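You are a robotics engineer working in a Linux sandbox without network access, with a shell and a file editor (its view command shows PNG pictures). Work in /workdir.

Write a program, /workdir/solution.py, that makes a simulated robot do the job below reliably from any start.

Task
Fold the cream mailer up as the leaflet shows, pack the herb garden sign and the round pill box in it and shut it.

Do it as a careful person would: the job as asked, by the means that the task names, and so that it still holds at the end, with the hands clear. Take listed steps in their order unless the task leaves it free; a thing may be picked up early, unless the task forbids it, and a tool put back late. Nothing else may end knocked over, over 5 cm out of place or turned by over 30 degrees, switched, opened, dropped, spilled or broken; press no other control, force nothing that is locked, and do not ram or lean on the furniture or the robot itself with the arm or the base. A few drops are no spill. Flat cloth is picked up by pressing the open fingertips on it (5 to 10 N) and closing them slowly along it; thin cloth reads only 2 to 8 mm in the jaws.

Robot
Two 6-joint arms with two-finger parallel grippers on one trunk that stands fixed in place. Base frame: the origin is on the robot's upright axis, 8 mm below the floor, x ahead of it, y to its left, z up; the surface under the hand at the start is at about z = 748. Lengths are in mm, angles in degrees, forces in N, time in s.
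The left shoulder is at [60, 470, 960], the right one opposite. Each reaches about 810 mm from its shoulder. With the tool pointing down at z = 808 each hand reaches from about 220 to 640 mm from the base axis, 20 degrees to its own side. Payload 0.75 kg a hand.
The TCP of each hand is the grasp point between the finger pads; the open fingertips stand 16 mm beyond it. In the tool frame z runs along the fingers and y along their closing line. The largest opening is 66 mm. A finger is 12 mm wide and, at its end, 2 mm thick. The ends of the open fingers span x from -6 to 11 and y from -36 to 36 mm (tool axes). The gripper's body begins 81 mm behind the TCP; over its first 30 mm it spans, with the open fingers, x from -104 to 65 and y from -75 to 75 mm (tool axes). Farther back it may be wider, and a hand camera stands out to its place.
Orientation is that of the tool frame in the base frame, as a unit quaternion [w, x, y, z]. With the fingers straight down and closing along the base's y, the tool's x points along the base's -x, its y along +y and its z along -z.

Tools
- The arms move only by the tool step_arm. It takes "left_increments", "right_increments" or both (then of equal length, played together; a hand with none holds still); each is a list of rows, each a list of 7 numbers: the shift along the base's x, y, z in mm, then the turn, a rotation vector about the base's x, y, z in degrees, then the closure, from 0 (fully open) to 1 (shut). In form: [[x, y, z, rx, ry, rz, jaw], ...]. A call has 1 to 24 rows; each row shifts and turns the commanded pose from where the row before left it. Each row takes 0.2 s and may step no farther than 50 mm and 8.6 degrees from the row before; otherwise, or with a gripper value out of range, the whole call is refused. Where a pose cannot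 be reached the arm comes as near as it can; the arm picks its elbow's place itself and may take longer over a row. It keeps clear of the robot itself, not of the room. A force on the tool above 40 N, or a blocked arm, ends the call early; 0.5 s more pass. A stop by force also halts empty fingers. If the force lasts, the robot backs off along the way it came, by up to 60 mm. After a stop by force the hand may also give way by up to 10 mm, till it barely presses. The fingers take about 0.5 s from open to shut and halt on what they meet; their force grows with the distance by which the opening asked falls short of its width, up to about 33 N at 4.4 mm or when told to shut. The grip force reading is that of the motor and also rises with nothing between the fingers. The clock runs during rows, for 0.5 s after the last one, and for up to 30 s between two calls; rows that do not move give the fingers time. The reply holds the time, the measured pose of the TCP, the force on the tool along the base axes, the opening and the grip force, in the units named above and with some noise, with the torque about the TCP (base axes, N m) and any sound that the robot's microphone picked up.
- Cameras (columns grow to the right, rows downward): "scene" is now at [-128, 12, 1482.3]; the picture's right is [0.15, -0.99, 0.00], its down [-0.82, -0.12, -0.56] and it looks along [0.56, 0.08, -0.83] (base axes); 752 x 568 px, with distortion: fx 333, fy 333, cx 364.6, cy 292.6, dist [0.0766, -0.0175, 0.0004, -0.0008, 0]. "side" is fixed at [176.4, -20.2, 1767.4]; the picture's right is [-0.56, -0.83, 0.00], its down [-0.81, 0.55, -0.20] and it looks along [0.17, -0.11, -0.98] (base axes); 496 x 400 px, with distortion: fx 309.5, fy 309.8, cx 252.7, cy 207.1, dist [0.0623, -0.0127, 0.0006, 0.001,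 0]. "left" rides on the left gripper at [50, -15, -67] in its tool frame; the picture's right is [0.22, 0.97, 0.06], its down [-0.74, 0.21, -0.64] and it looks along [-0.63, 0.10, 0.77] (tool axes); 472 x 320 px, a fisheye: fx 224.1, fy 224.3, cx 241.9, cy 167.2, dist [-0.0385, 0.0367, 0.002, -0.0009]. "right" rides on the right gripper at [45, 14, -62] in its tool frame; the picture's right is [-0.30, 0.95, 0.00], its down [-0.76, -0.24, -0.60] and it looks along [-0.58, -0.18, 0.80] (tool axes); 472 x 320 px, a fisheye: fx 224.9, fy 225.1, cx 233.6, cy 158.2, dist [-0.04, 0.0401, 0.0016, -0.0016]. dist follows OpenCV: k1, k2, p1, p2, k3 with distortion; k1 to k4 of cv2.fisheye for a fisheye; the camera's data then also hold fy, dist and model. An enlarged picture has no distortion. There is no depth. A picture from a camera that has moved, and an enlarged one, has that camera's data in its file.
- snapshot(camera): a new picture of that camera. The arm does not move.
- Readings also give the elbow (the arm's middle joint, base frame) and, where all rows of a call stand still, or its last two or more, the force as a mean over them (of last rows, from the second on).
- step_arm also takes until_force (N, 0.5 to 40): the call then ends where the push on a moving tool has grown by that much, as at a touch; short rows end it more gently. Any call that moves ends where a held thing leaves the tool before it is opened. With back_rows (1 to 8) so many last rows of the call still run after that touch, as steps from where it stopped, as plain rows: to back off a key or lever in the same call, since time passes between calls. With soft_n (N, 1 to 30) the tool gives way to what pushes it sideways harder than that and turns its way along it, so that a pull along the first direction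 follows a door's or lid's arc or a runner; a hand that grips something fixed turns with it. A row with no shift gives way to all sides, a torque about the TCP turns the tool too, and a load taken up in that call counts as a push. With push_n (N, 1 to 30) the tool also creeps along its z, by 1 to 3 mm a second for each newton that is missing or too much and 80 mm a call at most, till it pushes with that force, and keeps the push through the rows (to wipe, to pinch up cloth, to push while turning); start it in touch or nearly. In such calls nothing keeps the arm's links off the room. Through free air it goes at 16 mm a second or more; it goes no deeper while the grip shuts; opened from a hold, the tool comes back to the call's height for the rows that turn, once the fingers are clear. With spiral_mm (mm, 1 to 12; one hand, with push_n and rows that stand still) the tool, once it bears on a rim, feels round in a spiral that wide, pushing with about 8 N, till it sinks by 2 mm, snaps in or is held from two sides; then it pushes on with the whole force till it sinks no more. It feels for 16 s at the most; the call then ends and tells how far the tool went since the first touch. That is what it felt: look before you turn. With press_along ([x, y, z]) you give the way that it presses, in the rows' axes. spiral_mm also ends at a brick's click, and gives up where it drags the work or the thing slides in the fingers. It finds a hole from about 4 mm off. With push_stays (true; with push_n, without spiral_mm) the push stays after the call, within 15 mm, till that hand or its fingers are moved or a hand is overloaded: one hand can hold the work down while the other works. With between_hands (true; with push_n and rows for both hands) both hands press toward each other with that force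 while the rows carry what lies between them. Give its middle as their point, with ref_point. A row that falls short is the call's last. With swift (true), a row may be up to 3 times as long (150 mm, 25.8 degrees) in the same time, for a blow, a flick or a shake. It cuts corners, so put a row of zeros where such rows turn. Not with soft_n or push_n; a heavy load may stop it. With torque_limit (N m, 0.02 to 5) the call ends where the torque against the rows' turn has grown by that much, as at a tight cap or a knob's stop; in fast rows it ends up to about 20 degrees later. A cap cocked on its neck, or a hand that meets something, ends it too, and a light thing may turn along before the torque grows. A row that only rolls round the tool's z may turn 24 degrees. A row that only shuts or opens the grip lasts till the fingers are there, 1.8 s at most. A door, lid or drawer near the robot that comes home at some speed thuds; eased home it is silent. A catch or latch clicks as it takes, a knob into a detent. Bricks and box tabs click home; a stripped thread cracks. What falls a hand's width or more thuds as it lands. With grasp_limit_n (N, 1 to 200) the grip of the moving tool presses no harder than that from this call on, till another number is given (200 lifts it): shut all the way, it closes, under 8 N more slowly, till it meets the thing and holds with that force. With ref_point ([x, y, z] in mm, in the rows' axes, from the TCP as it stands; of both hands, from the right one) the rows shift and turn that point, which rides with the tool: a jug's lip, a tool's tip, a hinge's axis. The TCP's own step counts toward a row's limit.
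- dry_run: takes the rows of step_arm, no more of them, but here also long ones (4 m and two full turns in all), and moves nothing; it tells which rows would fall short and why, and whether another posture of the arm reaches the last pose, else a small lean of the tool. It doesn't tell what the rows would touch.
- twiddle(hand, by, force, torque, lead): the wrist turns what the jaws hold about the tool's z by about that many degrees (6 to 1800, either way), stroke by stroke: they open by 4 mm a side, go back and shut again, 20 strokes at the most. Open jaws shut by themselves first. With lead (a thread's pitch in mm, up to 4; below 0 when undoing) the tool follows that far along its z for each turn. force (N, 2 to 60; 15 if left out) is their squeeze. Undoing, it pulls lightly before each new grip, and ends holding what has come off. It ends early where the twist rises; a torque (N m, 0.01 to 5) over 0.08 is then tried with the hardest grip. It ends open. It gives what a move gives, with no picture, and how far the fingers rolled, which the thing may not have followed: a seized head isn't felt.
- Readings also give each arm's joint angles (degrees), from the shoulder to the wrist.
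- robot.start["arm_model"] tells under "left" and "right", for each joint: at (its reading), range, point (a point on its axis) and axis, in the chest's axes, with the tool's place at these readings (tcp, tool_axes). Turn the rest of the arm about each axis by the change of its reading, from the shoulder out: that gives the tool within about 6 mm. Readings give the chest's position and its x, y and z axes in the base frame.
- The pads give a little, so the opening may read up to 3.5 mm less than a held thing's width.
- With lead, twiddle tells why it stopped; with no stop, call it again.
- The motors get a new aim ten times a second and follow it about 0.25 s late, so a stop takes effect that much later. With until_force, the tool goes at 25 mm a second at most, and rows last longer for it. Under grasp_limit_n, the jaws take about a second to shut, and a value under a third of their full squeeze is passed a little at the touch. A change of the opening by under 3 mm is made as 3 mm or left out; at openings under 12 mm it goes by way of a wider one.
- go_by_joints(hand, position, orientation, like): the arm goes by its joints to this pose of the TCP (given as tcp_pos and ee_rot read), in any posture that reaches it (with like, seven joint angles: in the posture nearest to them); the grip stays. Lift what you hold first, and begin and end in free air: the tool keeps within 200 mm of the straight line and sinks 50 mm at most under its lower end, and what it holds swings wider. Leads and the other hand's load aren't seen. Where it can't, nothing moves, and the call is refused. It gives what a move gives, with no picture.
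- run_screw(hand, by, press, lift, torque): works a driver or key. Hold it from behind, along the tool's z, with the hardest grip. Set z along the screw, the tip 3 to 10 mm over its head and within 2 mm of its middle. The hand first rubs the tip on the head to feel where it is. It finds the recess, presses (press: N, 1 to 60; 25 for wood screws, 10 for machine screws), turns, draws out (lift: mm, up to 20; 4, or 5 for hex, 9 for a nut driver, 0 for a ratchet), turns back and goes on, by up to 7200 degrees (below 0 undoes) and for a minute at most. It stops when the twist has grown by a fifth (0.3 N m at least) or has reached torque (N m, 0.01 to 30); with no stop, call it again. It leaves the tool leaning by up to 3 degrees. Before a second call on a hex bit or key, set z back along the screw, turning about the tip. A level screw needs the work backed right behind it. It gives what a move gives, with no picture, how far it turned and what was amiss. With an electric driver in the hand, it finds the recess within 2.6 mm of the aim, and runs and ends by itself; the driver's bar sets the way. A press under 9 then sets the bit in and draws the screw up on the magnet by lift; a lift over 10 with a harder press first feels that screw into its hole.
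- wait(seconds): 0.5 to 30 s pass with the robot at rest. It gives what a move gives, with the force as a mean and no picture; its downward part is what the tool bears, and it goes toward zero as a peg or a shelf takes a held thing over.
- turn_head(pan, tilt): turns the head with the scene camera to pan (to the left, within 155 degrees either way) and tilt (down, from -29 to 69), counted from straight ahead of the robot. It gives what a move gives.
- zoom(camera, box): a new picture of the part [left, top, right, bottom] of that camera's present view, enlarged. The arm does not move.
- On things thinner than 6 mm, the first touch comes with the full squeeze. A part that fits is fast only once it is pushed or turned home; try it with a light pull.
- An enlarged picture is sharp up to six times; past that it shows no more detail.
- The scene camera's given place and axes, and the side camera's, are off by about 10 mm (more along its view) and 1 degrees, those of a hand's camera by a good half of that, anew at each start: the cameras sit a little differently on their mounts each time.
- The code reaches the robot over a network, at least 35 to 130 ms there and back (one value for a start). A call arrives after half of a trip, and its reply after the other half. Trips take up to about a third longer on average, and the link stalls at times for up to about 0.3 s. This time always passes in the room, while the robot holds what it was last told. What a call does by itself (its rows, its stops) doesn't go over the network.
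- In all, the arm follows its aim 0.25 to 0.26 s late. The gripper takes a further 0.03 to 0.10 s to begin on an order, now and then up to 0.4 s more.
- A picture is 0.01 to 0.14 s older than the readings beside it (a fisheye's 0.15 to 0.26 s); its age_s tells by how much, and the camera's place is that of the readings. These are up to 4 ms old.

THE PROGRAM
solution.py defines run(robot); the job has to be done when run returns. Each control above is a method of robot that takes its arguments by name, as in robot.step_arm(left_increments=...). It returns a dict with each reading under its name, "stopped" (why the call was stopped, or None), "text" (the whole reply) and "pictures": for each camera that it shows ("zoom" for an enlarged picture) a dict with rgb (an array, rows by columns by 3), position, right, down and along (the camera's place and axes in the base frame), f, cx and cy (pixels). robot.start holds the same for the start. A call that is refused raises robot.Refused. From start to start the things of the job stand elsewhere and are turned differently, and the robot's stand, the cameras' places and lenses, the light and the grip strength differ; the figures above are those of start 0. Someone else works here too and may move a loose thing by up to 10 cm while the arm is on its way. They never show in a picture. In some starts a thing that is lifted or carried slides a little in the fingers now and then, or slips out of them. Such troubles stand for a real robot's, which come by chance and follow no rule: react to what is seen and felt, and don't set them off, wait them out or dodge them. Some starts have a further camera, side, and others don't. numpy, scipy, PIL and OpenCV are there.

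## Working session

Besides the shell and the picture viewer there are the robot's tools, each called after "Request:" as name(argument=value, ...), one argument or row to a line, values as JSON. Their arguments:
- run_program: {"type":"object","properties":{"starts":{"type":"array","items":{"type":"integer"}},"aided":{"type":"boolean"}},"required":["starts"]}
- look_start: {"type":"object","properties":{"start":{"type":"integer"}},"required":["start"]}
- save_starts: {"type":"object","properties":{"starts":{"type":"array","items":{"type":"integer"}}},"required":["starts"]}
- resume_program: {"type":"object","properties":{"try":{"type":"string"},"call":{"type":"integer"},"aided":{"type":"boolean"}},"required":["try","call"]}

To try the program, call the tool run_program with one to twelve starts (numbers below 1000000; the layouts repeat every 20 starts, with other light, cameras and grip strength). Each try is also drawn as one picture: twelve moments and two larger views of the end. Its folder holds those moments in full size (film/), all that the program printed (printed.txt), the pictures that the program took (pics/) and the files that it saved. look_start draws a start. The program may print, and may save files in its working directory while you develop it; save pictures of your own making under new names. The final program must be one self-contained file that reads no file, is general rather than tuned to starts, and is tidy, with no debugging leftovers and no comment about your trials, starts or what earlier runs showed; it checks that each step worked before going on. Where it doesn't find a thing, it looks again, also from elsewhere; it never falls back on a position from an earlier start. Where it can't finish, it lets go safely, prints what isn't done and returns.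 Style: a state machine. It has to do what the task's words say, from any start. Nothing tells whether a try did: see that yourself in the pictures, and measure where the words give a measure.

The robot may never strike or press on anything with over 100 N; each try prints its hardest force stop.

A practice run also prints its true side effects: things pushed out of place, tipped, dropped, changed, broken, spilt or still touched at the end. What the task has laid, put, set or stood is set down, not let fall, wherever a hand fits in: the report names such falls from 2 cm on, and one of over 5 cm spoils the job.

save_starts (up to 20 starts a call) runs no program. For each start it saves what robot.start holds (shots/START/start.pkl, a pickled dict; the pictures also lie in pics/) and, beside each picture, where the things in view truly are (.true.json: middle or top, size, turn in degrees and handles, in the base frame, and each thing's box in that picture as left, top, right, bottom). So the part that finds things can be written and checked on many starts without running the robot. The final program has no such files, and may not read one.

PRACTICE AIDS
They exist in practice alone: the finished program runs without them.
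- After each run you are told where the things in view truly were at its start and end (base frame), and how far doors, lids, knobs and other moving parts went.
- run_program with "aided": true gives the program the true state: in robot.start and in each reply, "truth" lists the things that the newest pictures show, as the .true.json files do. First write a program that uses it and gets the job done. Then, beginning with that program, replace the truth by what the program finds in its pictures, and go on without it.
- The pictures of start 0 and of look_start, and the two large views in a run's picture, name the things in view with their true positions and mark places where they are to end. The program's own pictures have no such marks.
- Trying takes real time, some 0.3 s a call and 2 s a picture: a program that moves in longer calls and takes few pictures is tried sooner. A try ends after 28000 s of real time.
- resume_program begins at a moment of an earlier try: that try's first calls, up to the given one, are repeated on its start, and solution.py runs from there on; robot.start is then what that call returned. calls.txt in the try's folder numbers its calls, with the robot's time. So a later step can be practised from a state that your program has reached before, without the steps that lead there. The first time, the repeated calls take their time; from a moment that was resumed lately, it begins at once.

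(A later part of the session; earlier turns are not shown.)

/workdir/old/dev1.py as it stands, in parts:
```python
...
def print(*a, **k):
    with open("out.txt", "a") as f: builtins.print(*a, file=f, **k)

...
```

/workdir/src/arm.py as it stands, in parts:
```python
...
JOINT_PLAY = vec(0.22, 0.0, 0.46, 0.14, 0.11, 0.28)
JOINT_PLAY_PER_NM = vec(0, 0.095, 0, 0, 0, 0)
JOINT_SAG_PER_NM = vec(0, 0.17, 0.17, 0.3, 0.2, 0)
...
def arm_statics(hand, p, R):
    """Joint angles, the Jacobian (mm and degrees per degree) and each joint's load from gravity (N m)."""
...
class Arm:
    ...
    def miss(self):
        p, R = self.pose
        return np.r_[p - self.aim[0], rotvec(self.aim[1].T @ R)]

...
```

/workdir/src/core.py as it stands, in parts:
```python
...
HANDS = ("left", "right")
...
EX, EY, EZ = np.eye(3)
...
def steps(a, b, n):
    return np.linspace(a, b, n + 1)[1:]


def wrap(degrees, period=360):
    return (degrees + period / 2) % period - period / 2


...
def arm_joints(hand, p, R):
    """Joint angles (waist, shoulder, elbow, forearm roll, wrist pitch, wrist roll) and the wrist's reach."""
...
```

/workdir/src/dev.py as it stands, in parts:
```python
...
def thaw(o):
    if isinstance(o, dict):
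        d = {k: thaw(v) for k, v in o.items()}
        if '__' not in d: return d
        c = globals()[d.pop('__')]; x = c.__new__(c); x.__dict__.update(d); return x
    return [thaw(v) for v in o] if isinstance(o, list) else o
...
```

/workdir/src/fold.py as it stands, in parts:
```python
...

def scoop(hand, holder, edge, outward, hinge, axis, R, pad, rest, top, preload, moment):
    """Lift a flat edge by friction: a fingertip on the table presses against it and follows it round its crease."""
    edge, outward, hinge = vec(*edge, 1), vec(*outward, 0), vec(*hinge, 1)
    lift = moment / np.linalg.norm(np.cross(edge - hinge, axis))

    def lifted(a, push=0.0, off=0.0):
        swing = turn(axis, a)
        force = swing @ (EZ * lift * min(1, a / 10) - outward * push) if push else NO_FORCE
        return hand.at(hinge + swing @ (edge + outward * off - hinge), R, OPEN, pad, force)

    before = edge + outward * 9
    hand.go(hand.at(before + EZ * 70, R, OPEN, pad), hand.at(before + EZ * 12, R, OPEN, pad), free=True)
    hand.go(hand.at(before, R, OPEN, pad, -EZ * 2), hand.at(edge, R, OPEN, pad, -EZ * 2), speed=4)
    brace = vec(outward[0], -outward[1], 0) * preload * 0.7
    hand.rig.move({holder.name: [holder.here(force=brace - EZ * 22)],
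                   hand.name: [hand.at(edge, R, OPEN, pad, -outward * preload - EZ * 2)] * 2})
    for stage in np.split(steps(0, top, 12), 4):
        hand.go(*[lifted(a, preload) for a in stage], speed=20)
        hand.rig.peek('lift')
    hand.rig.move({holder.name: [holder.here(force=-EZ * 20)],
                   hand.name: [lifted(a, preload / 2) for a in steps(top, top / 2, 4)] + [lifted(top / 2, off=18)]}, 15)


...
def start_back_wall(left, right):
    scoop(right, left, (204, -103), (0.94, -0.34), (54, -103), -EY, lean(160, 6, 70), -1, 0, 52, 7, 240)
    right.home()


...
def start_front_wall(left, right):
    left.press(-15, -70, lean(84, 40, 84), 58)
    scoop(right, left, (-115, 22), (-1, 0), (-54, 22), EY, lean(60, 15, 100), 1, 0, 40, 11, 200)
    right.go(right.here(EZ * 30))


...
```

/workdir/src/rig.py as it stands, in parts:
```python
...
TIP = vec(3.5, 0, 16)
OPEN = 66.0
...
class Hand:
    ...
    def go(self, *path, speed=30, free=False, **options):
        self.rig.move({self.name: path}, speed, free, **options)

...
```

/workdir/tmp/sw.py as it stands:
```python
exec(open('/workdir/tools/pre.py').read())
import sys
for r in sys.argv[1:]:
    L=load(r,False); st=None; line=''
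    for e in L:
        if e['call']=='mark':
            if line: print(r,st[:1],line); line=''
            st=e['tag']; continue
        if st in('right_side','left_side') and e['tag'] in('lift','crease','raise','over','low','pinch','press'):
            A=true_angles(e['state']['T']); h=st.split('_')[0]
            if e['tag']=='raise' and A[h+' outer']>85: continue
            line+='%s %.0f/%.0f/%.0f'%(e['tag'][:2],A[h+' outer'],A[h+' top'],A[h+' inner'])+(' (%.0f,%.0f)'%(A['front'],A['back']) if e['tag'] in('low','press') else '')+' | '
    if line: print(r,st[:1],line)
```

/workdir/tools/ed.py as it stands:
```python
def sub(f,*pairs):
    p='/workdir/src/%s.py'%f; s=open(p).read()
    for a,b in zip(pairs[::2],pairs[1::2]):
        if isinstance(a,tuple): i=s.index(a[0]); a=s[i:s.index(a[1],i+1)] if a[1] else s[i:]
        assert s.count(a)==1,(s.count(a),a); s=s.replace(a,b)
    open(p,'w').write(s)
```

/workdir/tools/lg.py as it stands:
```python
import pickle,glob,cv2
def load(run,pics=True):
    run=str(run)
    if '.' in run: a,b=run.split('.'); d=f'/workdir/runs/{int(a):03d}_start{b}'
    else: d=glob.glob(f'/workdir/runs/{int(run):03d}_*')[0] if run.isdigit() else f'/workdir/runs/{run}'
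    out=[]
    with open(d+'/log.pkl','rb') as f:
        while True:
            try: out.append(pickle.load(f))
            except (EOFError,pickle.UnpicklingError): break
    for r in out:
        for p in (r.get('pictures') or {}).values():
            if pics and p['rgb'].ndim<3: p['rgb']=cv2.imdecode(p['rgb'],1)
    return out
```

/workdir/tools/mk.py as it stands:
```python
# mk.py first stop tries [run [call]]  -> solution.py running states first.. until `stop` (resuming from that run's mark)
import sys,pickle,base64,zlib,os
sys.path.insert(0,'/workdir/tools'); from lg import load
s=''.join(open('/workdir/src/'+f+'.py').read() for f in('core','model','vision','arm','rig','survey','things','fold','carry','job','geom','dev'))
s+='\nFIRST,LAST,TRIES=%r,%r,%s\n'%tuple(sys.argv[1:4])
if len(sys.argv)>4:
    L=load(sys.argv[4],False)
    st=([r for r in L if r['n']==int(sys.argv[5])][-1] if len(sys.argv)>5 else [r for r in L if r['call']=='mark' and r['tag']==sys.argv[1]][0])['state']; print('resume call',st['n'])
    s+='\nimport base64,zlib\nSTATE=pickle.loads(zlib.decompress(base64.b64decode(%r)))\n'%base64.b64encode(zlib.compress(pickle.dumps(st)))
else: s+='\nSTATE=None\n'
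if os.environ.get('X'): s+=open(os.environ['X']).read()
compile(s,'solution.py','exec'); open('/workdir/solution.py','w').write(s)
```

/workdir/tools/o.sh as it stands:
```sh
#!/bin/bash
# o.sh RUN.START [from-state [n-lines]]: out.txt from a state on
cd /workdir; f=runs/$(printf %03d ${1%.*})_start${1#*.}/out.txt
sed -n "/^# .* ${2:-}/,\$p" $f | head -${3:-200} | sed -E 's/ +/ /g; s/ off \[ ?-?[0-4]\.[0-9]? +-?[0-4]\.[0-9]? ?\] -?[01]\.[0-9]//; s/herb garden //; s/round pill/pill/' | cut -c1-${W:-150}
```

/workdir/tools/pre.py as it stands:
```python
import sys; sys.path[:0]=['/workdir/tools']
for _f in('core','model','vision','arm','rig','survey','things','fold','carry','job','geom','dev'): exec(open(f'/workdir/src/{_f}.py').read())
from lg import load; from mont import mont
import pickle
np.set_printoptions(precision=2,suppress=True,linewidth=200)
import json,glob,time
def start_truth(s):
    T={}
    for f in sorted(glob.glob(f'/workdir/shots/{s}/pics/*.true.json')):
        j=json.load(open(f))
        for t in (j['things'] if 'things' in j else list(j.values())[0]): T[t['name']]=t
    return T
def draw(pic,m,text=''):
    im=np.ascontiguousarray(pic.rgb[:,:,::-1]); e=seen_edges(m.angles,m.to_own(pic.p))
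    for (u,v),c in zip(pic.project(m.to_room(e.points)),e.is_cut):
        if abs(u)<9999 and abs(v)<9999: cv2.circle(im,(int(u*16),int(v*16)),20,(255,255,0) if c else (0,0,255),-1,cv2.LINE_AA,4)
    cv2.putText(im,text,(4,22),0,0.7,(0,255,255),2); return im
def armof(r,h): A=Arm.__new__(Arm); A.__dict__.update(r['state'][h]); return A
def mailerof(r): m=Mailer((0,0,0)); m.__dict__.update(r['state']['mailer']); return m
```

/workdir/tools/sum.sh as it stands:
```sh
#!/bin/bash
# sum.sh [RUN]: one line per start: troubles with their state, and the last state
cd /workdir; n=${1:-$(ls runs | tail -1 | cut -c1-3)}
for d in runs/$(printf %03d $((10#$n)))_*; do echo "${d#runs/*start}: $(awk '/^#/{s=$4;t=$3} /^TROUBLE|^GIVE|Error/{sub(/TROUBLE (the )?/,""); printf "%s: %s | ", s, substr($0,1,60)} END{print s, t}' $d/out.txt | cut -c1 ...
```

```bash
cd /workdir && cat > tmp/fr.py <<'EOF'
exec(open('/workdir/tools/pre.py').read())
import sys,pickle
np.set_printoptions(precision=2)
D={}
for r in sys.argv[1:]:
    L=load(r,False)
    for h in HANDS:
        rows=[]; prev=None
        for e in L:
            if e['call']!='step_arm' or h+'_increments' not in e['args']: continue
            a=thaw(e['state'][h]); z=(a.read[0]+a.read[1]@TIP)[2]
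            if e['tag'] in('calibrate','hands_home','both_to','home','look_closer','enter_box') and not a.push.any():
                q,J,ld=arm_statics(h,*a.read)
                d=wrap(arm_joints(h,*a.command)[0]-q)
                rows.append((d,a.lead.copy(),ld,J,e['tag'],e['n'],q))
        D[r,h]=rows
        d,lead,ld=(np.array([x[i] for x in rows]) for i in range(3))
        out=[]
        for j in range(6):
            f=lead[:,j]*(JOINT_PLAY[j]+JOINT_PLAY_PER_NM[j]*abs(ld[:,j])); g=-JOINT_SAG_PER_NM[j]*ld[:,j]
            A=np.c_[f,np.ones(len(f))]; x=np.linalg.lstsq(A,d[:,j]-g,rcond=None)[0]
            out.append('%.2f %+.2f (%.2f>%.2f)'%(x[0],x[1],np.sqrt(np.mean((d[:,j]-f-g)**2)),np.std(d[:,j]-g-A@x)))
        print(r,h[0],len(d),' | '.join(out[:3]))
pickle.dump(D,open('/workdir/tmp/fr.pkl','wb'))
EOF
python3 tmp/fr.py 67.0 67.1 67.5 67.6 67.10 67.4 59.14 59.2 59.3 59.7 59.8 59.19
```

```text
67.0 l 53 0.92 +0.11 (0.23>0.20) | 1.25 -0.13 (0.27>0.22) | 0.81 -0.26 (0.38>0.26)
67.0 r 53 1.15 -0.19 (0.28>0.20) | 1.32 -0.33 (0.46>0.29) | 0.98 -0.00 (0.36>0.36)
67.1 l 55 0.70 +0.03 (0.17>0.15) | 1.22 -0.03 (0.24>0.22) | 0.92 -0.56 (0.64>0.32)
67.1 r 68 1.22 +0.05 (0.24>0.22) | 1.61 -0.31 (1.28>1.22) | 1.01 -0.31 (1.20>1.16)
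67.5 l 50 0.95 -0.07 (0.18>0.17) | 1.32 -0.11 (0.22>0.13) | 1.22 -0.26 (0.35>0.21)
67.5 r 56 0.74 +0.05 (0.16>0.14) | 1.31 -0.35 (0.39>0.15) | 0.81 -0.27 (0.41>0.27)
67.6 l 50 0.88 +0.15 (0.29>0.25) | 1.40 -0.17 (0.34>0.24) | 1.05 -0.08 (0.31>0.30)
67.6 r 53 0.91 -0.17 (0.30>0.25) | 1.20 -0.04 (0.26>0.24) | 1.22 -0.20 (0.40>0.34)
67.10 l 57 1.44 +0.15 (0.28>0.21) | 1.40 -0.16 (0.30>0.21) | 1.11 -0.22 (0.37>0.29)
67.10 r 60 1.22 -0.14 (0.27>0.23) | 1.31 -0.18 (0.29>0.20) | 0.89 -0.05 (0.25>0.24)
67.4 l 61 0.97 -0.12 (0.28>0.26) | 1.23 -0.02 (0.29>0.27) | 0.95 -0.63 (0.69>0.28)
67.4 r 62 1.29 +0.01 (0.25>0.25) | 1.29 -0.22 (0.31>0.21) | 0.77 -0.13 (0.33>0.27)
59.14 l 44 1.16 +0.12 (0.22>0.18) | 1.33 +0.03 (0.30>0.26) | 0.99 -0.41 (0.48>0.25)
59.14 r 48 0.99 -0.03 (0.22>0.22) | 1.12 -0.37 (0.42>0.21) | 0.71 -0.13 (0.30>0.24)
59.2 l 48 0.77 -0.12 (0.37>0.34) | 1.27 -0.19 (0.36>0.28) | 1.12 -0.11 (0.39>0.37)
59.2 r 51 1.24 -0.10 (0.35>0.33) | 1.13 -0.13 (0.35>0.32) | 0.88 -0.25 (0.46>0.37)
59.3 l 51 0.59 -0.14 (0.27>0.21) | 1.47 -0.27 (0.39>0.20) | 1.27 -0.15 (0.38>0.33)
59.3 r 57 0.94 +0.09 (0.27>0.25) | 1.51 -0.48 (0.58>0.28) | 1.24 +0.17 (0.55>0.50)
59.7 l 51 1.25 -0.08 (0.25>0.23) | 1.30 -0.46 (0.48>0.18) | 0.75 -0.20 (0.39>0.31)
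59.7 r 55 1.36 +0.05 (0.20>0.18) | 1.29 -0.51 (0.59>0.31) | 1.05 +0.15 (0.34>0.30)
59.8 l 50 1.17 +0.23 (0.35>0.25) | 1.37 -0.17 (0.31>0.22) | 1.00 -0.09 (0.35>0.34)
59.8 r 57 0.88 +0.08 (0.22>0.20) | 1.36 -0.25 (0.38>0.26) | 1.08 -0.26 (0.41>0.32)
59.19 l 50 0.79 -0.22 (0.36>0.27) | 1.24 -0.23 (0.31>0.19) | 0.99 -0.16 (0.35>0.31)
59.19 r 50 0.98 +0.04 (0.21>0.20) | 1.36 -0.04 (0.24>0.19) | 0.97 -0.40 (0.48>0.26)
```

```bash
cd /workdir && cat > /tmp/e.py <<'EOF'
exec(open('/workdir/tools/ed.py').read())
sub('fold', '''    for stage in np.split(steps(0, top, 12), 4):
        hand.go(*[lifted(a, preload) for a in stage], speed=20)
''', '''    rise = 0.0
    for stage in np.split(steps(0, top, 12), 4):
        hand.go(*[lifted(a, preload * (1 - 0.2 * min(1, 2 * a / top)), rise=rise) for a in stage], speed=20)
        rise = np.clip(rise - 0.7 * hand.arm.miss()[2], 0, 10)
''', '''    def lifted(a, push=0.0, off=0.0):''', '''    def lifted(a, push=0.0, off=0.0, rise=0.0):''',
 'outward * off - hinge), R, OPEN, pad, force)', 'outward * off - hinge) + EZ * rise, R, OPEN, pad, force)',
 'pad, rest, top, preload', 'pad, top, preload', '-1, 0, 52, 7, 240', '-1, 50, 7.5, 240', '1, 0, 40, 11, 200', '1, 36, 11, 200',
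 'brace - EZ * 22', 'brace - EZ * 24')
EOF
python3 /tmp/e.py; python3 tools/mk.py front_wall end 4 67.4
```

```text
resume call 125
```

Request:
resume_program(
  try="runs/067_start4",
  call=125,
  aided=true,
)

```text
start 4: the program ran to its end; ended at 702 s after 315 calls; force stops 0; side effects: none; picture: runs/072_start4/film.png
truly, at the start (base frame, mm): cream mailer middle [295.0, -36.0, 746.0], turned -76.0 degrees; herb garden sign middle [317.0, -338.0, 753.0], turned -151.0 degrees; cream mailer inside top [299.0, -35.0, 748.0], turned -76.0 degrees; round pill box middle [447.0, 217.0, 753.0], turned 14.0 degrees; cream mailer right inner wall middle [339.0, -217.0, 746.0], turned to 0.0 degrees (shut 90.0, open 0.0); cream mailer right wall top middle [331.0, -184.0, 746.0], turned to 0.0 degrees (shut 90.0, open 0.0); cream mailer right outer wall middle [323.0, -152.0, 746.0], turned to -0.0 degrees (shut 90.0, open 0.0); cream mailer left back ear middle [350.0, 89.0, 746.0], turned to 0.0 degrees (shut 90.0, open 0.0); cream mailer right back ear middle [402.0, -122.0, 746.0], turned to 0.0 degrees (shut 90.0, open 0.0); cream mailer left outer wall middle [267.0, 80.0, 746.0], turned to -0.0 degrees (shut 90.0, open 0.0); cream mailer left wall top middle [259.0, 113.0, 746.0], turned to 0.0 degrees (shut 90.0, open 0.0); cream mailer left lid wing middle [434.0, 100.0, 746.0], turned to 0.0 degrees (shut 90.0, open 0.0); cream mailer left inner wall middle [251.0, 145.0, 746.0], turned to 0.0 degrees (shut 90.0, open 0.0); cream mailer right front ear middle [240.0, -161.0, 746.0], turned to -0.0 degrees (shut 90.0, open 0.0); cream mailer back wall middle [377.0, -16.0, 746.0], turned to -0.0 degrees (shut 90.0, open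 0.0); cream mailer right lid wing middle [482.0, -93.0, 746.0], turned to 0.0 degrees (shut 90.0, open 0.0)
truly, at the end (base frame, mm): cream mailer middle [393.0, -32.0, 746.0], turned -91.0 degrees; herb garden sign middle [398.0, -72.0, 756.0], turned 8.0 degrees; cream mailer inside top [397.0, -32.0, 748.0], turned -91.0 degrees; round pill box middle [395.0, -2.0, 756.0], turned -86.0 degrees; cream mailer right wall top middle [391.0, -117.0, 808.0], turned to 80.9 degrees (shut 90.0, open 0.0); cream mailer right outer wall middle [391.0, -120.0, 777.0], turned to 89.6 degrees (shut 90.0, open 0.0); cream mailer left wall top middle [394.0, 53.0, 808.0], turned to 80.0 degrees (shut 90.0, open 0.0); cream mailer right front ear middle [360.0, -116.0, 776.0], turned to 89.5 degrees (shut 90.0, open 0.0); cream mailer right inner wall middle [391.0, -113.0, 778.0], turned to 98.4 degrees (shut 90.0, open 0.0); cream mailer right lid wing middle [392.0, -109.0, 783.0], turned to 89.9 degrees (shut 90.0, open 0.0); cream mailer right back ear middle [421.0, -118.0, 775.0], turned to 89.5 degrees (shut 90.0, open 0.0); cream mailer left outer wall middle [394.0, 57.0, 777.0], turned to 89.6 degrees (shut 90.0, open 0.0); cream mailer left front ear middle [363.0, 54.0, 776.0], turned to 89.5 degrees (shut 90.0, open 0.0); cream mailer left inner wall middle [394.0, 50.0, 779.0], turned to 99.2 degrees (shut 90.0, open 0.0); cream mailer left lid wing middle [395.0, 44.0, 783.0], turned to 91.7 degrees (shut 90.0, open 0.0); cream mailer left back ear middle [424.0, 53.0, 775.0], turned to 89.5 degrees (shut 90.0, open 0.0)
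truly, parts that move: cream mailer right inner wall turns from 90 (shut) to 0 (open) degrees: 0 at the start, 0 to 109.8 on the way, 98.4 at the end; cream mailer right wall top turns from 90 (shut) to 0 (open) degrees: 0 at the start, 0 to 98 on the way, 80.9 at the end; cream mailer right outer wall turns from 90 (shut) to 0 (open) degrees: -0 at the start, -0 to 94 on the way, 89.6 at the end; cream mailer left back ear turns from 90 (shut) to 0 (open) degrees: 0 at the start, -10.6 to 170.4 on the way, 89.5 at the end; cream mailer right back ear turns from 90 (shut) to 0 (open) degrees: 0 at the start, -10.6 to 170.2 on the way, 89.5 at the end; cream mailer left outer wall turns from 90 (shut) to 0 (open) degrees: -0 at the start, -4.6 to 90.4 on the way, 89.6 at the end; cream mailer left wall top turns from 90 (shut) to 0 (open) degrees: 0 at the start, -0.3 to 98.4 on the way, 80 at the end; cream mailer left lid wing turns from 90 (shut) to 0 (open) degrees: 0 at the start, 0 to 172 on the way, 91.7 at the end
```

```bash
cd /workdir && tools/sum.sh; tools/o.sh 72.4 front_wall 30 | sed '/ears/,$d'; python3 tmp/sw.py 72.4; grep -E "upright|stroke|wring" runs/072_start4/out.txt | cut -c1-120; tools/o.sh 72.4 shut 30
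```

```text
4: done t=702
# 125 t=0 front_wall
 look 126 0.64 [351.3 -16.8] -12 off [-5.6 0.6] -0.3 front=4
 look 130 0.64 [351.3 -16.8] -12 off [-5.5 0.7] -0.3 
 133 l miss [ 8.1 9.4 -0.4] F [-4. 1.9 8.9] w 0.0
 look 138 0.64 [392.1 -25.1] -4 off [-5.1 0.7] 0.2 
 look 146 0.63 [392.1 -27.7] -1 off [-5.1 0.6] -0.0 
 look 147 0.64 [392.4 -27.6] -1 off [-5.4 0.5] -0.0 front=3
 151 r miss [-9.3 -0.5 0.8] F [ -7.7 -12. 14.8] w 66.0
 == 154 lift back=72 front=2
 == 156 lift front=14
 == 158 lift front=32
 159 r miss [ 34.3 -16.4 -2.9] F [ 0.6 0.2 -2.8] w 66.0
 == 160 lift front=11
 look 163 0.42 [393.2 -28.5] -1 off [-5.2 1.4] -0.4 front=11
 == 169 edge TILT 1 Louter=-5 Linner=2 front=71
 == 171 over Louter=0 Linner=0 front=132
 == 173 press Rfear=-6 front=141 Lfear=-6
 look 177 0.68 [398.2 -29.4] 1 off [-5.2 1.4] 0.4 front=73
72.4 r li -0/4/57 | cr 3/94/14 | ra 64/73/39 | ov 90/63/36 | lo 89/98/54 (91,89) | pi 90/71/109 | pr 90/81/100 (91,89) | 
72.4 l li 5/16/49 | cr 3/95/12 | ra 69/78/31 | ov 90/69/30 | lo 89/98/55 (90,89) | pi 90/70/110 | pr 90/80/100 (90,89) | 
    . 262 upright 2.5 [ -6.7 -67.9  58.2]
   !! 269 stroke_down ['heard: click, click']
    . 269 stroke 12 15.49 12.4 9.4
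    . 315 upright 2.5 [ -7.2 -67.9  56.9]
   !! 322 stroke_down ['heard: click, click']
    . 322 stroke 12 15.55 13.9 8.9
# 416 t=669 shut
 look 418 0.61 [399.2 -32.6] -0 off [-5.2 1.6] -0.5 lid=0 tuck=61
 look 421 0.64 [399.5 -32.6] -0 off [-5.5 1.6] -0.6 
 == 424 roof off [-5.5 0.6] 0.4 back=91 lid=22 tuck=107
 look 426 0.54 [398.4 -33.2] -1 off [-5.4 1.1] 0.0 lid=33/31 tuck=81/112
 == 428 entry off [-5.4 1.1] 0.0 lid=56 tuck=114
 == 430 in off [-5.4 1.1] 0.0 lid=69
 == 433 down off [-5.4 1.1] 0.0 lid=91 tuck=88
 . 433 lid [-36.9 -9.5 65.4]
 . 440 shut [np.float64(1.0), np.float64(1.0)]
# 440 t=702 done
```

```bash
cd /workdir && sed -i 's/1, 36, 11, 200/1, 31, 11, 200/' src/fold.py && tools/o.sh 67.1 pack 40 | sed '/flaps/,$d'; cp -r src old/src072; python3 tools/mk.py survey end 4
```

```text
# 316 t=494 pack
 look 320 0.58 [400.5 -25.1] 1 
 . 322 sign True 0.88 [ 472.4 -379.1 745.2] 133.88 0.97
 . 324 sign True 0.87 [ 472.5 -379.4 745.2] 134.1 0.96
 . 325 down [0.9 0.6 5.7]
 . 326 hold 44.2 44.08
 . 327 hold 44.2 44.08
 !! 328 home ['stopped in row 6 (right hand): the held thing left the tool; the commanded pose is now the measured one']
 look 330 0.58 [400.6 -25.1] 1 
 . 331 hold 0.0 44.08
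TROUBLE the sign is not in the fingers
 == 332 trouble 
# 342 t=532 pack
 look 343 0.58 [400.6 -25.1] 1 
 . 345 sign False 0.29 [ 472.5 -379.4 745.2] 134.1 0.96
 look 351 0.58 [400.6 -25.1] 1 
 . 353 sign True 0.89 [ 487.9 -353.1 745.2] 136.78 0.97
 . 355 sign True 0.87 [ 487.8 -353. 745.2] 136.55 0.96
 . 356 down [ 1. -0.4 5. ]
 . 357 hold 44.2 44.22
 . 358 hold 44.2 44.22
 look 360 0.58 [400.6 -25.1] 1 
 . 361 hold 44.2 44.22
 . 362 sign True 0.73 [395.3 -52.7 834.6] 1.11 0.98
 == 364 placed 
 . 367 sign True 0.84 [398.8 -56.1 748. ] 0.77 0.98
 . 371 pill box True 0.94 [352.1 384.6 745.2] -0.0 0.94
 . 373 pill box True 0.92 [352.1 384.6 745.2] -0.0 0.94
 . 374 down [-0.7 -1.1 5.3]
 . 375 hold 46.3 48.02
 . 376 hold 46.3 48.02
 look 378 0.58 [400.6 -25.1] 1 
 . 379 hold 46.3 48.02
 . 380 pill box True 0.81 [394.9 3.4 836.1] 0.0 1.01
 == 382 placed 
 . 385 pill box True 0.83 [398.2 4.8 748. ] 0.0 0.99
```

Request:
run_program(
  starts=[12,13,14,15,16,17],
  aided=true,
)

```text
start 12: the program ran to its end; ended at 832 s after 563 calls; force stops 0; side effects: none; picture: runs/073_start12/film.png
truly, at the start (base frame, mm): cream mailer middle [308.0, -34.0, 735.0], turned -93.0 degrees; herb garden sign middle [308.0, -362.0, 741.0], turned -67.0 degrees; cream mailer inside top [312.0, -35.0, 737.0], turned -93.0 degrees; round pill box middle [340.0, 257.0, 742.0], turned 104.0 degrees; cream mailer left wall top middle [315.0, 118.0, 735.0], turned to 0.0 degrees (shut 90.0, open 0.0); cream mailer left outer wall middle [313.0, 84.0, 735.0], turned to -0.0 degrees (shut 90.0, open 0.0); cream mailer left inner wall middle [316.0, 151.0, 735.0], turned to 0.0 degrees (shut 90.0, open 0.0); cream mailer left back ear middle [396.0, 70.0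, 735.0], turned to 0.0 degrees (shut 90.0, open 0.0); cream mailer right back ear middle [386.0, -147.0, 735.0], turned to 0.0 degrees (shut 90.0, open 0.0); cream mailer right wall top middle [301.0, -187.0, 735.0], turned to 0.0 degrees (shut 90.0, open 0.0); cream mailer left front ear middle [230.0, 78.0, 735.0], turned to -0.0 degrees (shut 90.0, open 0.0); cream mailer right inner wall middle [300.0, -220.0, 735.0], turned to 0.0 degrees (shut 90.0, open 0.0); cream mailer right outer wall middle [303.0, -153.0, 735.0], turned to -0.0 degrees (shut 90.0, open 0.0); cream mailer right lid wing middle [471.0, -141.0, 735.0], turned to 0.0 degrees (shut 90.0, open 0.0); cream mailer left lid wing middle [480.0, 57.0, 735.0], turned to 0.0 degrees (shut 90.0, open 0.0); cream mailer back wall middle [393.0, -38.0, 735.0], turned to -0.0 degrees (shut 90.0, open 0.0)
truly, at the end (base frame, mm): cream mailer middle [391.0, -28.0, 735.0], turned -90.0 degrees; herb garden sign middle [395.0, -61.0, 744.0], turned 180.0 degrees; cream mailer inside top [395.0, -28.0, 737.0], turned -90.0 degrees; round pill box middle [396.0, 5.0, 745.0], turned 23.0 degrees; cream mailer right wall top middle [390.0, -114.0, 796.0], turned to 85.8 degrees (shut 90.0, open 0.0); cream mailer left wall top middle [391.0, 57.0, 796.0], turned to 89.3 degrees (shut 90.0, open 0.0); cream mailer right outer wall middle [390.0, -117.0, 766.0], turned to 89.6 degrees (shut 90.0, open 0.0); cream mailer left outer wall middle [391.0, 60.0, 766.0], turned to 89.5 degrees (shut 90.0, open 0.0); cream mailer right front ear middle [360.0, -113.0, 765.0], turned to 89.5 degrees (shut 90.0, open 0.0); cream mailer left front ear middle [361.0, 57.0, 765.0], turned to 89.5 degrees (shut 90.0,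 open 0.0); cream mailer right inner wall middle [390.0, -110.0, 767.0], turned to 93.5 degrees (shut 90.0, open 0.0); cream mailer right lid wing middle [391.0, -105.0, 771.0], turned to 91.1 degrees (shut 90.0, open 0.0); cream mailer left inner wall middle [391.0, 53.0, 766.0], turned to 90.0 degrees (shut 90.0, open 0.0); cream mailer right back ear middle [420.0, -114.0, 764.0], turned to 89.5 degrees (shut 90.0, open 0.0); cream mailer left lid wing middle [392.0, 48.0, 771.0], turned to 90.6 degrees (shut 90.0, open 0.0); cream mailer left back ear middle [421.0, 57.0, 764.0], turned to 89.5 degrees (shut 90.0, open 0.0)
truly, parts that move: cream mailer left wall top turns from 90 (shut) to 0 (open) degrees: 0 at the start, -0.4 to 99.8 on the way, 89.3 at the end; cream mailer left outer wall turns from 90 (shut) to 0 (open) degrees: -0 at the start, -4.4 to 90.4 on the way, 89.5 at the end; cream mailer left inner wall turns from 90 (shut) to 0 (open) degrees: 0 at the start, 0 to 107.8 on the way, 90 at the end; cream mailer left back ear turns from 90 (shut) to 0 (open) degrees: 0 at the start, -10.3 to 170.6 on the way, 89.5 at the end; cream mailer right back ear turns from 90 (shut) to 0 (open) degrees: 0 at the start, -10.3 to 165.9 on the way, 89.5 at the end; cream mailer right wall top turns from 90 (shut) to 0 (open) degrees: 0 at the start, 0 to 100.4 on the way, 85.8 at the end; cream mailer left front ear turns from 90 (shut) to 0 (open) degrees: -0 at the start, -5.1 to 161.6 on the way, 89.5 at the end; cream mailer right inner wall turns from 90 (shut) to 0 (open) degrees: 0 at the start, 0 to 110.2 on the way, 93.5 at the end

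start 13: the program ran to its end; ended at 880 s after 567 calls; force stops 0; side effects: none; picture: runs/073_start13/film.png
truly, at the start (base frame, mm): cream mailer middle [275.0, 88.0, 733.0], turned -101.0 degrees; herb garden sign middle [244.0, -260.0, 739.0], turned -37.0 degrees; cream mailer inside top [278.0, 87.0, 735.0], turned -101.0 degrees; round pill box middle [378.0, 342.0, 740.0], turned 65.0 degrees; cream mailer right lid wing middle [421.0, -41.0, 733.0], turned to 0.0 degrees (shut 90.0, open 0.0); cream mailer right back ear middle [336.0, -35.0, 733.0], turned to 0.0 degrees (shut 90.0, open 0.0); cream mailer left back ear middle [376.0, 179.0, 733.0], turned to 0.0 degrees (shut 90.0, open 0.0); cream mailer left inner wall middle [309.0, 271.0, 733.0], turned to 0.0 degrees (shut 90.0, open 0.0); cream mailer left wall top middle [303.0, 238.0, 733.0], turned to 0.0 degrees (shut 90.0, open 0.0); cream mailer left lid wing middle [458.0, 154.0, 733.0], turned to 0.0 degrees (shut 90.0, open 0.0); cream mailer left outer wall middle [296.0, 205.0, 733.0], turned to -0.0 degrees (shut 90.0, open 0.0); cream mailer right wall top middle [246.0, -63.0, 733.0], turned to 0.0 degrees (shut 90.0, open 0.0); cream mailer lid middle [439.0, 57.0, 733.0], turned to -0.0 degrees (shut 90.0, open 0.0); cream mailer right inner wall middle [240.0, -95.0, 733.0], turned to 0.0 degrees (shut 90.0, open 0.0); cream mailer right outer wall middle [253.0, -29.0, 733.0], turned to -0.0 degrees (shut 90.0, open 0.0); cream mailer back wall middle [358.0, 72.0, 733.0], turned to -0.0 degrees (shut 90.0, open 0.0)
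truly, at the end (base frame, mm): cream mailer middle [402.0, -31.0, 733.0], turned -92.0 degrees; herb garden sign middle [408.0, -62.0, 742.0], turned 177.0 degrees; cream mailer inside top [406.0, -31.0, 735.0], turned -92.0 degrees; round pill box middle [408.0, -1.0, 743.0], turned -18.0 degrees; cream mailer right wall top middle [398.0, -116.0, 794.0], turned to 86.8 degrees (shut 90.0, open 0.0); cream mailer left wall top middle [405.0, 54.0, 795.0], turned to 80.3 degrees (shut 90.0, open 0.0); cream mailer right outer wall middle [398.0, -120.0, 764.0], turned to 89.6 degrees (shut 90.0, open 0.0); cream mailer right front ear middle [367.0, -115.0, 763.0], turned to 89.5 degrees (shut 90.0, open 0.0); cream mailer right inner wall middle [398.0, -112.0, 765.0], turned to 92.5 degrees (shut 90.0, open 0.0); cream mailer right lid wing middle [399.0, -108.0, 769.0], turned to 90.5 degrees (shut 90.0, open 0.0); cream mailer right back ear middle [428.0, -117.0, 762.0], turned to 89.5 degrees (shut 90.0, open 0.0); cream mailer left outer wall middle [405.0, 57.0, 764.0], turned to 89.6 degrees (shut 90.0, open 0.0); cream mailer left front ear middle [375.0, 55.0, 763.0], turned to 89.5 degrees (shut 90.0, open 0.0); cream mailer left inner wall middle [405.0, 50.0, 765.0], turned to 98.9 degrees (shut 90.0, open 0.0); cream mailer left lid wing middle [406.0, 44.0, 769.0], turned to 94.7 degrees (shut 90.0, open 0.0); cream mailer left back ear middle [435.0, 53.0, 762.0], turned to 89.5 degrees (shut 90.0, open 0.0)
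truly, parts that move: cream mailer right lid wing turns from 90 (shut) to 0 (open) degrees: 0 at the start, -2.5 to 172 on the way, 90.5 at the end; cream mailer right back ear turns from 90 (shut) to 0 (open) degrees: 0 at the start, -12.4 to 170.3 on the way, 89.5 at the end; cream mailer left back ear turns from 90 (shut) to 0 (open) degrees: 0 at the start, -12.5 to 167.9 on the way, 89.5 at the end; cream mailer left inner wall turns from 90 (shut) to 0 (open) degrees: 0 at the start, 0 to 108 on the way, 98.9 at the end; cream mailer left wall top turns from 90 (shut) to 0 (open) degrees: 0 at the start, -0.3 to 99.1 on the way, 80.3 at the end; cream mailer left lid wing turns from 90 (shut) to 0 (open) degrees: 0 at the start, 0 to 172 on the way, 94.7 at the end; cream mailer left outer wall turns from 90 (shut) to 0 (open) degrees: -0 at the start, -6.1 to 90.4 on the way, 89.6 at the end; cream mailer right wall top turns from 90 (shut) to 0 (open) degrees: 0 at the start, 0 to 97.2 on the way, 86.8 at the end

start 14: the program ran to its end; ended at 743 s after 567 calls; force stops 0; side effects: none; picture: runs/073_start14/film.png
truly, at the start (base frame, mm): cream mailer middle [339.0, 142.0, 734.0], turned -93.0 degrees; herb garden sign middle [334.0, -219.0, 740.0], turned -175.0 degrees; cream mailer inside top [343.0, 142.0, 735.0], turned -93.0 degrees; round pill box middle [245.0, 439.0, 741.0], turned 33.0 degrees; cream mailer left inner wall middle [348.0, 328.0, 734.0], turned to 0.0 degrees (shut 90.0, open 0.0); cream mailer left wall top middle [347.0, 295.0, 734.0], turned to 0.0 degrees (shut 90.0, open 0.0); cream mailer left outer wall middle [345.0, 261.0, 734.0], turned to -0.0 degrees (shut 90.0, open 0.0); cream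 mailer right inner wall middle [330.0, -43.0, 734.0], turned to 0.0 degrees (shut 90.0, open 0.0); cream mailer right wall top middle [332.0, -10.0, 734.0], turned to 0.0 degrees (shut 90.0, open 0.0); cream mailer right outer wall middle [333.0, 24.0, 734.0], turned to -0.0 degrees (shut 90.0, open 0.0); cream mailer left back ear middle [427.0, 247.0, 734.0], turned to 0.0 degrees (shut 90.0, open 0.0); cream mailer right front ear middle [251.0, 38.0, 734.0], turned to -0.0 degrees (shut 90.0, open 0.0); cream mailer left front ear middle [261.0, 255.0, 734.0], turned to -0.0 degrees (shut 90.0, open 0.0); cream mailer right back ear middle [417.0, 30.0, 734.0], turned to 0.0 degrees (shut 90.0, open 0.0); cream mailer left lid wing middle [512.0, 234.0, 734.0], turned to 0.0 degrees (shut 90.0, open 0.0); cream mailer front wall middle [255.0, 147.0, 734.0], turned to 0.0 degrees (shut 90.0, open 0.0)
truly, at the end (base frame, mm): cream mailer middle [446.0, -275.0, 780.0], turned 179.0 degrees; herb garden sign middle [299.0, -413.0, 740.0], turned -175.0 degrees; cream mailer inside top [446.0, -278.0, 777.0], turned 179.0 degrees; round pill box middle [245.0, 439.0, 741.0], turned 33.0 degrees; cream mailer right front ear middle [358.0, -281.0, 831.0], turned to 83.9 degrees (shut 90.0, open 0.0); cream mailer front wall middle [446.0, -266.0, 848.0], turned to 73.7 degrees (shut 90.0, open 0.0); cream mailer right inner wall middle [340.0, -331.0, 816.0], turned to 77.6 degrees (shut 90.0, open 0.0); cream mailer right outer wall middle [337.0, -292.0, 792.0], turned to 49.5 degrees (shut 90.0, open 0.0); cream mailer right wall top middle [316.0, -314.0, 806.0], turned to 20.2 degrees (shut 90.0, open 0.0); cream mailer right back ear middle [358.0, -326.0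, 762.0], turned to 84.0 degrees (shut 90.0, open 0.0); cream mailer left front ear middle [537.0, -285.0, 833.0], turned to 75.0 degrees (shut 90.0, open 0.0); cream mailer back wall middle [445.0, -333.0, 739.0], turned to 68.2 degrees (shut 90.0, open 0.0); cream mailer right lid wing middle [343.0, -413.0, 753.0], turned to 1.4 degrees (shut 90.0, open 0.0); cream mailer lid middle [443.0, -415.0, 753.0], turned to -0.6 degrees (shut 90.0, open 0.0); cream mailer left back ear middle [540.0, -330.0, 761.0], turned to 65.0 degrees (shut 90.0, open 0.0); cream mailer left outer wall middle [565.0, -278.0, 781.0], turned to 0.5 degrees (shut 90.0, open 0.0)
truly, parts that move: cream mailer left inner wall turns from 90 (shut) to 0 (open) degrees: 0 at the start, -1.9 to 1.7 on the way, -1.9 at the end; cream mailer left wall top turns from 90 (shut) to 0 (open) degrees: 0 at the start, -2.5 to 2.3 on the way, -2.5 at the end; cream mailer left outer wall turns from 90 (shut) to 0 (open) degrees: -0 at the start, -7.2 to 13.2 on the way, 0.5 at the end; cream mailer right inner wall turns from 90 (shut) to 0 (open) degrees: 0 at the start, 0 to 134.8 on the way, 77.6 at the end; cream mailer right wall top turns from 90 (shut) to 0 (open) degrees: 0 at the start, -30.7 to 94.4 on the way, 20.2 at the end; cream mailer right outer wall turns from 90 (shut) to 0 (open) degrees: -0 at the start, -0 to 94.8 on the way, 49.5 at the end; cream mailer left back ear turns from 90 (shut) to 0 (open) degrees: 0 at the start, -10 to 164.9 on the way, 65 at the end; cream mailer right front ear turns from 90 (shut) to 0 (open) degrees: -0 at the start, -5.4 to 164.2 on the way, 83.9 at the end

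start 15: the program ran to its end; ended at 246 s after 185 calls; force stops 0; side effects: none; picture: runs/073_start15/film.png
truly, at the start (base frame, mm): cream mailer middle [312.0, 28.0, 737.0], turned -125.0 degrees; herb garden sign middle [345.0, -277.0, 743.0], turned -70.0 degrees; cream mailer inside top [315.0, 26.0, 739.0], turned -125.0 degrees; round pill box middle [307.0, 318.0, 744.0], turned -139.0 degrees; cream mailer left front ear middle [306.0, 165.0, 737.0], turned to -0.0 degrees (shut 90.0, open 0.0); cream mailer left outer wall middle [380.0, 126.0, 737.0], turned to -0.0 degrees (shut 90.0, open 0.0); cream mailer left wall top middle [399.0, 154.0, 737.0], turned to 0.0 degrees (shut 90.0, open 0.0); cream mailer front wall middle [243.0, 76.0, 737.0], turned to 0.0 degrees (shut 90.0, open 0.0); cream mailer left inner wall middle [418.0, 181.0, 737.0], turned to 0.0 degrees (shut 90.0, open 0.0); cream mailer right outer wall middle [244.0, -70.0, 737.0], turned to -0.0 degrees (shut 90.0, open 0.0); cream mailer right back ear middle [318.0, -109.0, 737.0], turned to 0.0 degrees (shut 90.0, open 0.0); cream mailer right wall top middle [225.0, -97.0, 737.0], turned to 0.0 degrees (shut 90.0, open 0.0); cream mailer right inner wall middle [206.0, -125.0, 737.0], turned to 0.0 degrees (shut 90.0, open 0.0); cream mailer back wall middle [382.0, -20.0, 737.0], turned to -0.0 degrees (shut 90.0, open 0.0); cream mailer left back ear middle [442.0, 70.0, 737.0], turned to 0.0 degrees (shut 90.0, open 0.0); cream mailer right front ear middle [182.0, -14.0, 737.0], turned to -0.0 degrees (shut 90.0, open 0.0)
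truly, at the end (base frame, mm): cream mailer middle [312.0, 28.0, 737.0], turned -125.0 degrees; herb garden sign middle [345.0, -277.0, 743.0], turned -70.0 degrees; cream mailer inside top [315.0, 26.0, 739.0], turned -125.0 degrees; round pill box middle [307.0, 318.0, 744.0], turned -139.0 degrees; cream mailer left inner wall middle [418.0, 181.0, 737.0], turned to 0.0 degrees (shut 90.0, open 0.0); cream mailer left wall top middle [399.0, 154.0, 737.0], turned to 0.0 degrees (shut 90.0, open 0.0); cream mailer left front ear middle [306.0, 165.0, 737.0], turned to -0.0 degrees (shut 90.0, open 0.0); cream mailer left outer wall middle [380.0, 126.0, 737.0], turned to -0.0 degrees (shut 90.0, open 0.0); cream mailer right lid wing middle [393.0, -149.0, 737.0], turned to 0.0 degrees (shut 90.0, open 0.0); cream mailer left back ear middle [442.0, 70.0, 737.0], turned to 0.0 degrees (shut 90.0, open 0.0); cream mailer right back ear middle [318.0, -109.0, 737.0], turned to 0.0 degrees (shut 90.0, open 0.0); cream mailer front wall middle [243.0, 76.0, 737.0], turned to 0.0 degrees (shut 90.0, open 0.0); cream mailer tuck flap middle [515.0, -113.0, 737.0], turned to -0.0 degrees (shut 90.0, open 0.0); cream mailer lid middle [450.0, -68.0, 737.0], turned to -0.0 degrees (shut 90.0, open 0.0); cream mailer right inner wall middle [206.0, -125.0, 737.0], turned to 0.0 degrees (shut 90.0, open 0.0); cream mailer right wall top middle [225.0, -97.0, 737.0], turned to 0.0 degrees (shut 90.0, open 0.0)
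truly, parts that move: cream mailer left front ear turns from 90 (shut) to 0 (open) degrees: -0 at the start, -0 to -0 on the way, -0 at the end; cream mailer left outer wall turns from 90 (shut) to 0 (open) degrees: -0 at the start, -0 to -0 on the way, -0 at the end; cream mailer left wall top turns from 90 (shut) to 0 (open) degrees: 0 at the start, 0 to 0 on the way, 0 at the end; cream mailer front wall turns from 90 (shut) to 0 (open) degrees: 0 at the start, 0 to 0 on the way, 0 at the end; cream mailer left inner wall turns from 90 (shut) to 0 (open) degrees: 0 at the start, 0 to 0 on the way, 0 at the end; cream mailer right outer wall turns from 90 (shut) to 0 (open) degrees: -0 at the start, -0 to -0 on the way, -0 at the end; cream mailer right back ear turns from 90 (shut) to 0 (open) degrees: 0 at the start, 0 to 0 on the way, 0 at the end; cream mailer right wall top turns from 90 (shut) to 0 (open) degrees: 0 at the start, 0 to 0 on the way, 0 at the end

start 16: the program ran to its end; ended at 693 s after 453 calls; force stops 0; side effects: none; picture: runs/073_start16/film.png
truly, at the start (base frame, mm): cream mailer middle [374.0, 13.0, 750.0], turned -116.0 degrees; herb garden sign middle [459.0, -272.0, 757.0], turned -152.0 degrees; cream mailer inside top [377.0, 11.0, 752.0], turned -116.0 degrees; round pill box middle [418.0, 285.0, 758.0], turned 3.0 degrees; cream mailer left front ear middle [345.0, 147.0, 750.0], turned to -0.0 degrees (shut 90.0, open 0.0); cream mailer right wall top middle [308.0, -125.0, 750.0], turned to 0.0 degrees (shut 90.0, open 0.0); cream mailer front wall middle [298.0, 49.0, 750.0], turned to 0.0 degrees (shut 90.0, open 0.0); cream mailer right outer wall middle [322.0, -95.0, 750.0],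 turned to -0.0 degrees (shut 90.0, open 0.0); cream mailer right inner wall middle [293.0, -155.0, 750.0], turned to 0.0 degrees (shut 90.0, open 0.0); cream mailer left outer wall middle [425.0, 120.0, 750.0], turned to -0.0 degrees (shut 90.0, open 0.0); cream mailer right back ear middle [402.0, -121.0, 750.0], turned to 0.0 degrees (shut 90.0, open 0.0); cream mailer left wall top middle [439.0, 151.0, 750.0], turned to 0.0 degrees (shut 90.0, open 0.0); cream mailer left inner wall middle [454.0, 181.0, 750.0], turned to 0.0 degrees (shut 90.0, open 0.0); cream mailer right front ear middle [252.0, -50.0, 750.0], turned to -0.0 degrees (shut 90.0, open 0.0); cream mailer right lid wing middle [482.0, -149.0, 750.0], turned to 0.0 degrees (shut 90.0, open 0.0); cream mailer left back ear middle [495.0, 75.0, 750.0], turned to 0.0 degrees (shut 90.0, open 0.0)
truly, at the end (base frame, mm): cream mailer middle [399.0, -25.0, 750.0], turned -91.0 degrees; herb garden sign middle [403.0, -54.0, 760.0], turned -1.0 degrees; cream mailer inside top [403.0, -25.0, 752.0], turned -91.0 degrees; round pill box middle [404.0, 8.0, 761.0], turned -81.0 degrees; cream mailer right wall top middle [397.0, -110.0, 812.0], turned to 85.1 degrees (shut 90.0, open 0.0); cream mailer left wall top middle [402.0, 60.0, 812.0], turned to 85.5 degrees (shut 90.0, open 0.0); cream mailer right outer wall middle [397.0, -113.0, 781.0], turned to 89.6 degrees (shut 90.0, open 0.0); cream mailer right front ear middle [367.0, -109.0, 780.0], turned to 89.5 degrees (shut 90.0, open 0.0); cream mailer right inner wall middle [397.0, -106.0, 782.0], turned to 94.2 degrees (shut 90.0, open 0.0); cream mailer right lid wing middle [398.0, -102.0, 787.0], turned to 90.4 degrees (shut 90.0,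 open 0.0); cream mailer right back ear middle [427.0, -111.0, 779.0], turned to 89.5 degrees (shut 90.0, open 0.0); cream mailer left outer wall middle [402.0, 64.0, 781.0], turned to 89.6 degrees (shut 90.0, open 0.0); cream mailer left front ear middle [371.0, 61.0, 780.0], turned to 89.5 degrees (shut 90.0, open 0.0); cream mailer left inner wall middle [401.0, 56.0, 782.0], turned to 93.8 degrees (shut 90.0, open 0.0); cream mailer left lid wing middle [402.0, 51.0, 787.0], turned to 91.8 degrees (shut 90.0, open 0.0); cream mailer left back ear middle [431.0, 59.0, 779.0], turned to 89.5 degrees (shut 90.0, open 0.0)
truly, parts that move: cream mailer left front ear turns from 90 (shut) to 0 (open) degrees: -0 at the start, -6.8 to 164.2 on the way, 89.5 at the end; cream mailer right wall top turns from 90 (shut) to 0 (open) degrees: 0 at the start, -0.4 to 100.9 on the way, 85.1 at the end; cream mailer front wall turns from 90 (shut) to 0 (open) degrees: 0 at the start, 0 to 141.6 on the way, 89.2 at the end; cream mailer right outer wall turns from 90 (shut) to 0 (open) degrees: -0 at the start, -0 to 92.9 on the way, 89.6 at the end; cream mailer right inner wall turns from 90 (shut) to 0 (open) degrees: 0 at the start, 0 to 109.6 on the way, 94.2 at the end; cream mailer left outer wall turns from 90 (shut) to 0 (open) degrees: -0 at the start, -1.7 to 90.4 on the way, 89.6 at the end; cream mailer right back ear turns from 90 (shut) to 0 (open) degrees: 0 at the start, -10.5 to 167.6 on the way, 89.5 at the end; cream mailer left wall top turns from 90 (shut) to 0 (open) degrees: 0 at the start, -0.3 to 100.1 on the way, 85.5 at the end

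start 17: the program ran to its end; ended at 699 s after 473 calls; force stops 0; side effects: none; picture: runs/073_start17/film.png
truly, at the start (base frame, mm): cream mailer middle [383.0, -79.0, 746.0], turned -110.0 degrees; herb garden sign middle [389.0, 247.0, 753.0], turned 40.0 degrees; cream mailer inside top [387.0, -80.0, 748.0], turned -110.0 degrees; round pill box middle [481.0, -340.0, 753.0], turned -87.0 degrees; cream mailer left front ear middle [344.0, 52.0, 746.0], turned to -0.0 degrees (shut 90.0, open 0.0); cream mailer left wall top middle [437.0, 64.0, 746.0], turned to 0.0 degrees (shut 90.0, open 0.0); cream mailer left inner wall middle [449.0, 95.0, 746.0], turned to 0.0 degrees (shut 90.0, open 0.0); cream mailer left outer wall middle [425.0, 33.0, 746.0], turned to -0.0 degrees (shut 90.0, open 0.0); cream mailer front wall middle [305.0, -49.0, 746.0], turned to 0.0 degrees (shut 90.0, open 0.0); cream mailer left back ear middle [499.0, -6.0, 746.0], turned to 0.0 degrees (shut 90.0, open 0.0); cream mailer right back ear middle [423.0, -210.0, 746.0], turned to 0.0 degrees (shut 90.0, open 0.0); cream mailer right inner wall middle [318.0, -253.0, 746.0], turned to 0.0 degrees (shut 90.0, open 0.0); cream mailer right wall top middle [330.0, -222.0, 746.0], turned to 0.0 degrees (shut 90.0, open 0.0); cream mailer back wall middle [463.0, -109.0, 746.0], turned to -0.0 degrees (shut 90.0, open 0.0); cream mailer right outer wall middle [342.0, -190.0, 746.0], turned to -0.0 degrees (shut 90.0, open 0.0); cream mailer right lid wing middle [506.0, -231.0, 746.0], turned to 0.0 degrees (shut 90.0, open 0.0)
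truly, at the end (base frame, mm): cream mailer middle [403.0, -33.0, 746.0], turned -93.0 degrees; herb garden sign middle [411.0, 0.0, 756.0], turned -3.0 degrees; cream mailer inside top [407.0, -34.0, 748.0], turned -93.0 degrees; round pill box middle [405.0, -62.0, 756.0], turned -12.0 degrees; cream mailer right wall top middle [398.0, -119.0, 808.0], turned to 80.8 degrees (shut 90.0, open 0.0); cream mailer right outer wall middle [398.0, -122.0, 777.0], turned to 89.6 degrees (shut 90.0, open 0.0); cream mailer left wall top middle [407.0, 52.0, 808.0], turned to 80.7 degrees (shut 90.0, open 0.0); cream mailer right inner wall middle [398.0, -115.0, 778.0], turned to 98.4 degrees (shut 90.0, open 0.0); cream mailer right front ear middle [367.0, -117.0, 776.0], turned to 89.5 degrees (shut 90.0, open 0.0); cream mailer right lid wing middle [399.0, -110.0, 782.0], turned to 90.9 degrees (shut 90.0, open 0.0); cream mailer right back ear middle [427.0, -120.0, 775.0], turned to 89.5 degrees (shut 90.0, open 0.0); cream mailer left outer wall middle [407.0, 55.0, 777.0], turned to 89.6 degrees (shut 90.0, open 0.0); cream mailer left front ear middle [377.0, 53.0, 776.0], turned to 89.5 degrees (shut 90.0, open 0.0); cream mailer left inner wall middle [407.0, 48.0, 778.0], turned to 98.5 degrees (shut 90.0, open 0.0); cream mailer left lid wing middle [408.0, 42.0, 783.0], turned to 92.3 degrees (shut 90.0, open 0.0); cream mailer left back ear middle [437.0, 50.0, 775.0], turned to 89.5 degrees (shut 90.0, open 0.0)
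truly, parts that move: cream mailer left front ear turns from 90 (shut) to 0 (open) degrees: -0 at the start, -5.1 to 164.4 on the way, 89.5 at the end; cream mailer left wall top turns from 90 (shut) to 0 (open) degrees: 0 at the start, -0.4 to 98.4 on the way, 80.7 at the end; cream mailer left inner wall turns from 90 (shut) to 0 (open) degrees: 0 at the start, 0 to 109.1 on the way, 98.5 at the end; cream mailer left outer wall turns from 90 (shut) to 0 (open) degrees: -0 at the start, -3.6 to 90.4 on the way, 89.6 at the end; cream mailer front wall turns from 90 (shut) to 0 (open) degrees: 0 at the start, 0 to 140.7 on the way, 89.2 at the end; cream mailer left back ear turns from 90 (shut) to 0 (open) degrees: 0 at the start, -9.7 to 169.4 on the way, 89.5 at the end; cream mailer right back ear turns from 90 (shut) to 0 (open) degrees: 0 at the start, -9.7 to 164.6 on the way, 89.5 at the end; cream mailer right inner wall turns from 90 (shut) to 0 (open) degrees: 0 at the start, 0 to 110.2 on the way, 98.4 at the end
```

```bash
cd /workdir && tools/sum.sh
```

```text
12: back_wall: crease of the back panel stands at only 3 degrees | back_wall: crease of the back panel stands at only 3 degrees | pack: herb garden sign is not where it was seen | flaps: crease of the left wing panel stands at only 34 degrees | done t=832
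13: back_wall: crease of the back panel stands at only 1 degrees | back_wall: crease of the back panel stands at only 1 degrees | front_wall: crease of the front panel stands at only 5 degrees | done t=880
14: front_wall: crease of the front panel stands at only 4 degrees | right_side: right side wall's tabs have not clicked home | right_side: right side wall's tabs have not clicked home | right_side: right side wall's tabs have not clicked home | right_side: mailer is not seen well | right_side: GIVE UP | right_side t=662
15: back_wall: herb garden sign is not to be seen | back_wall: herb garden sign is not to be seen | back_wall: herb garden sign is not to be seen | back_wall: herb garden sign is not to be seen | back_wall: GIVE UP | back_wall t=196
16: done t=692
17: front_wall: crease of the front panel stands at only 6 degrees | done t=699
```

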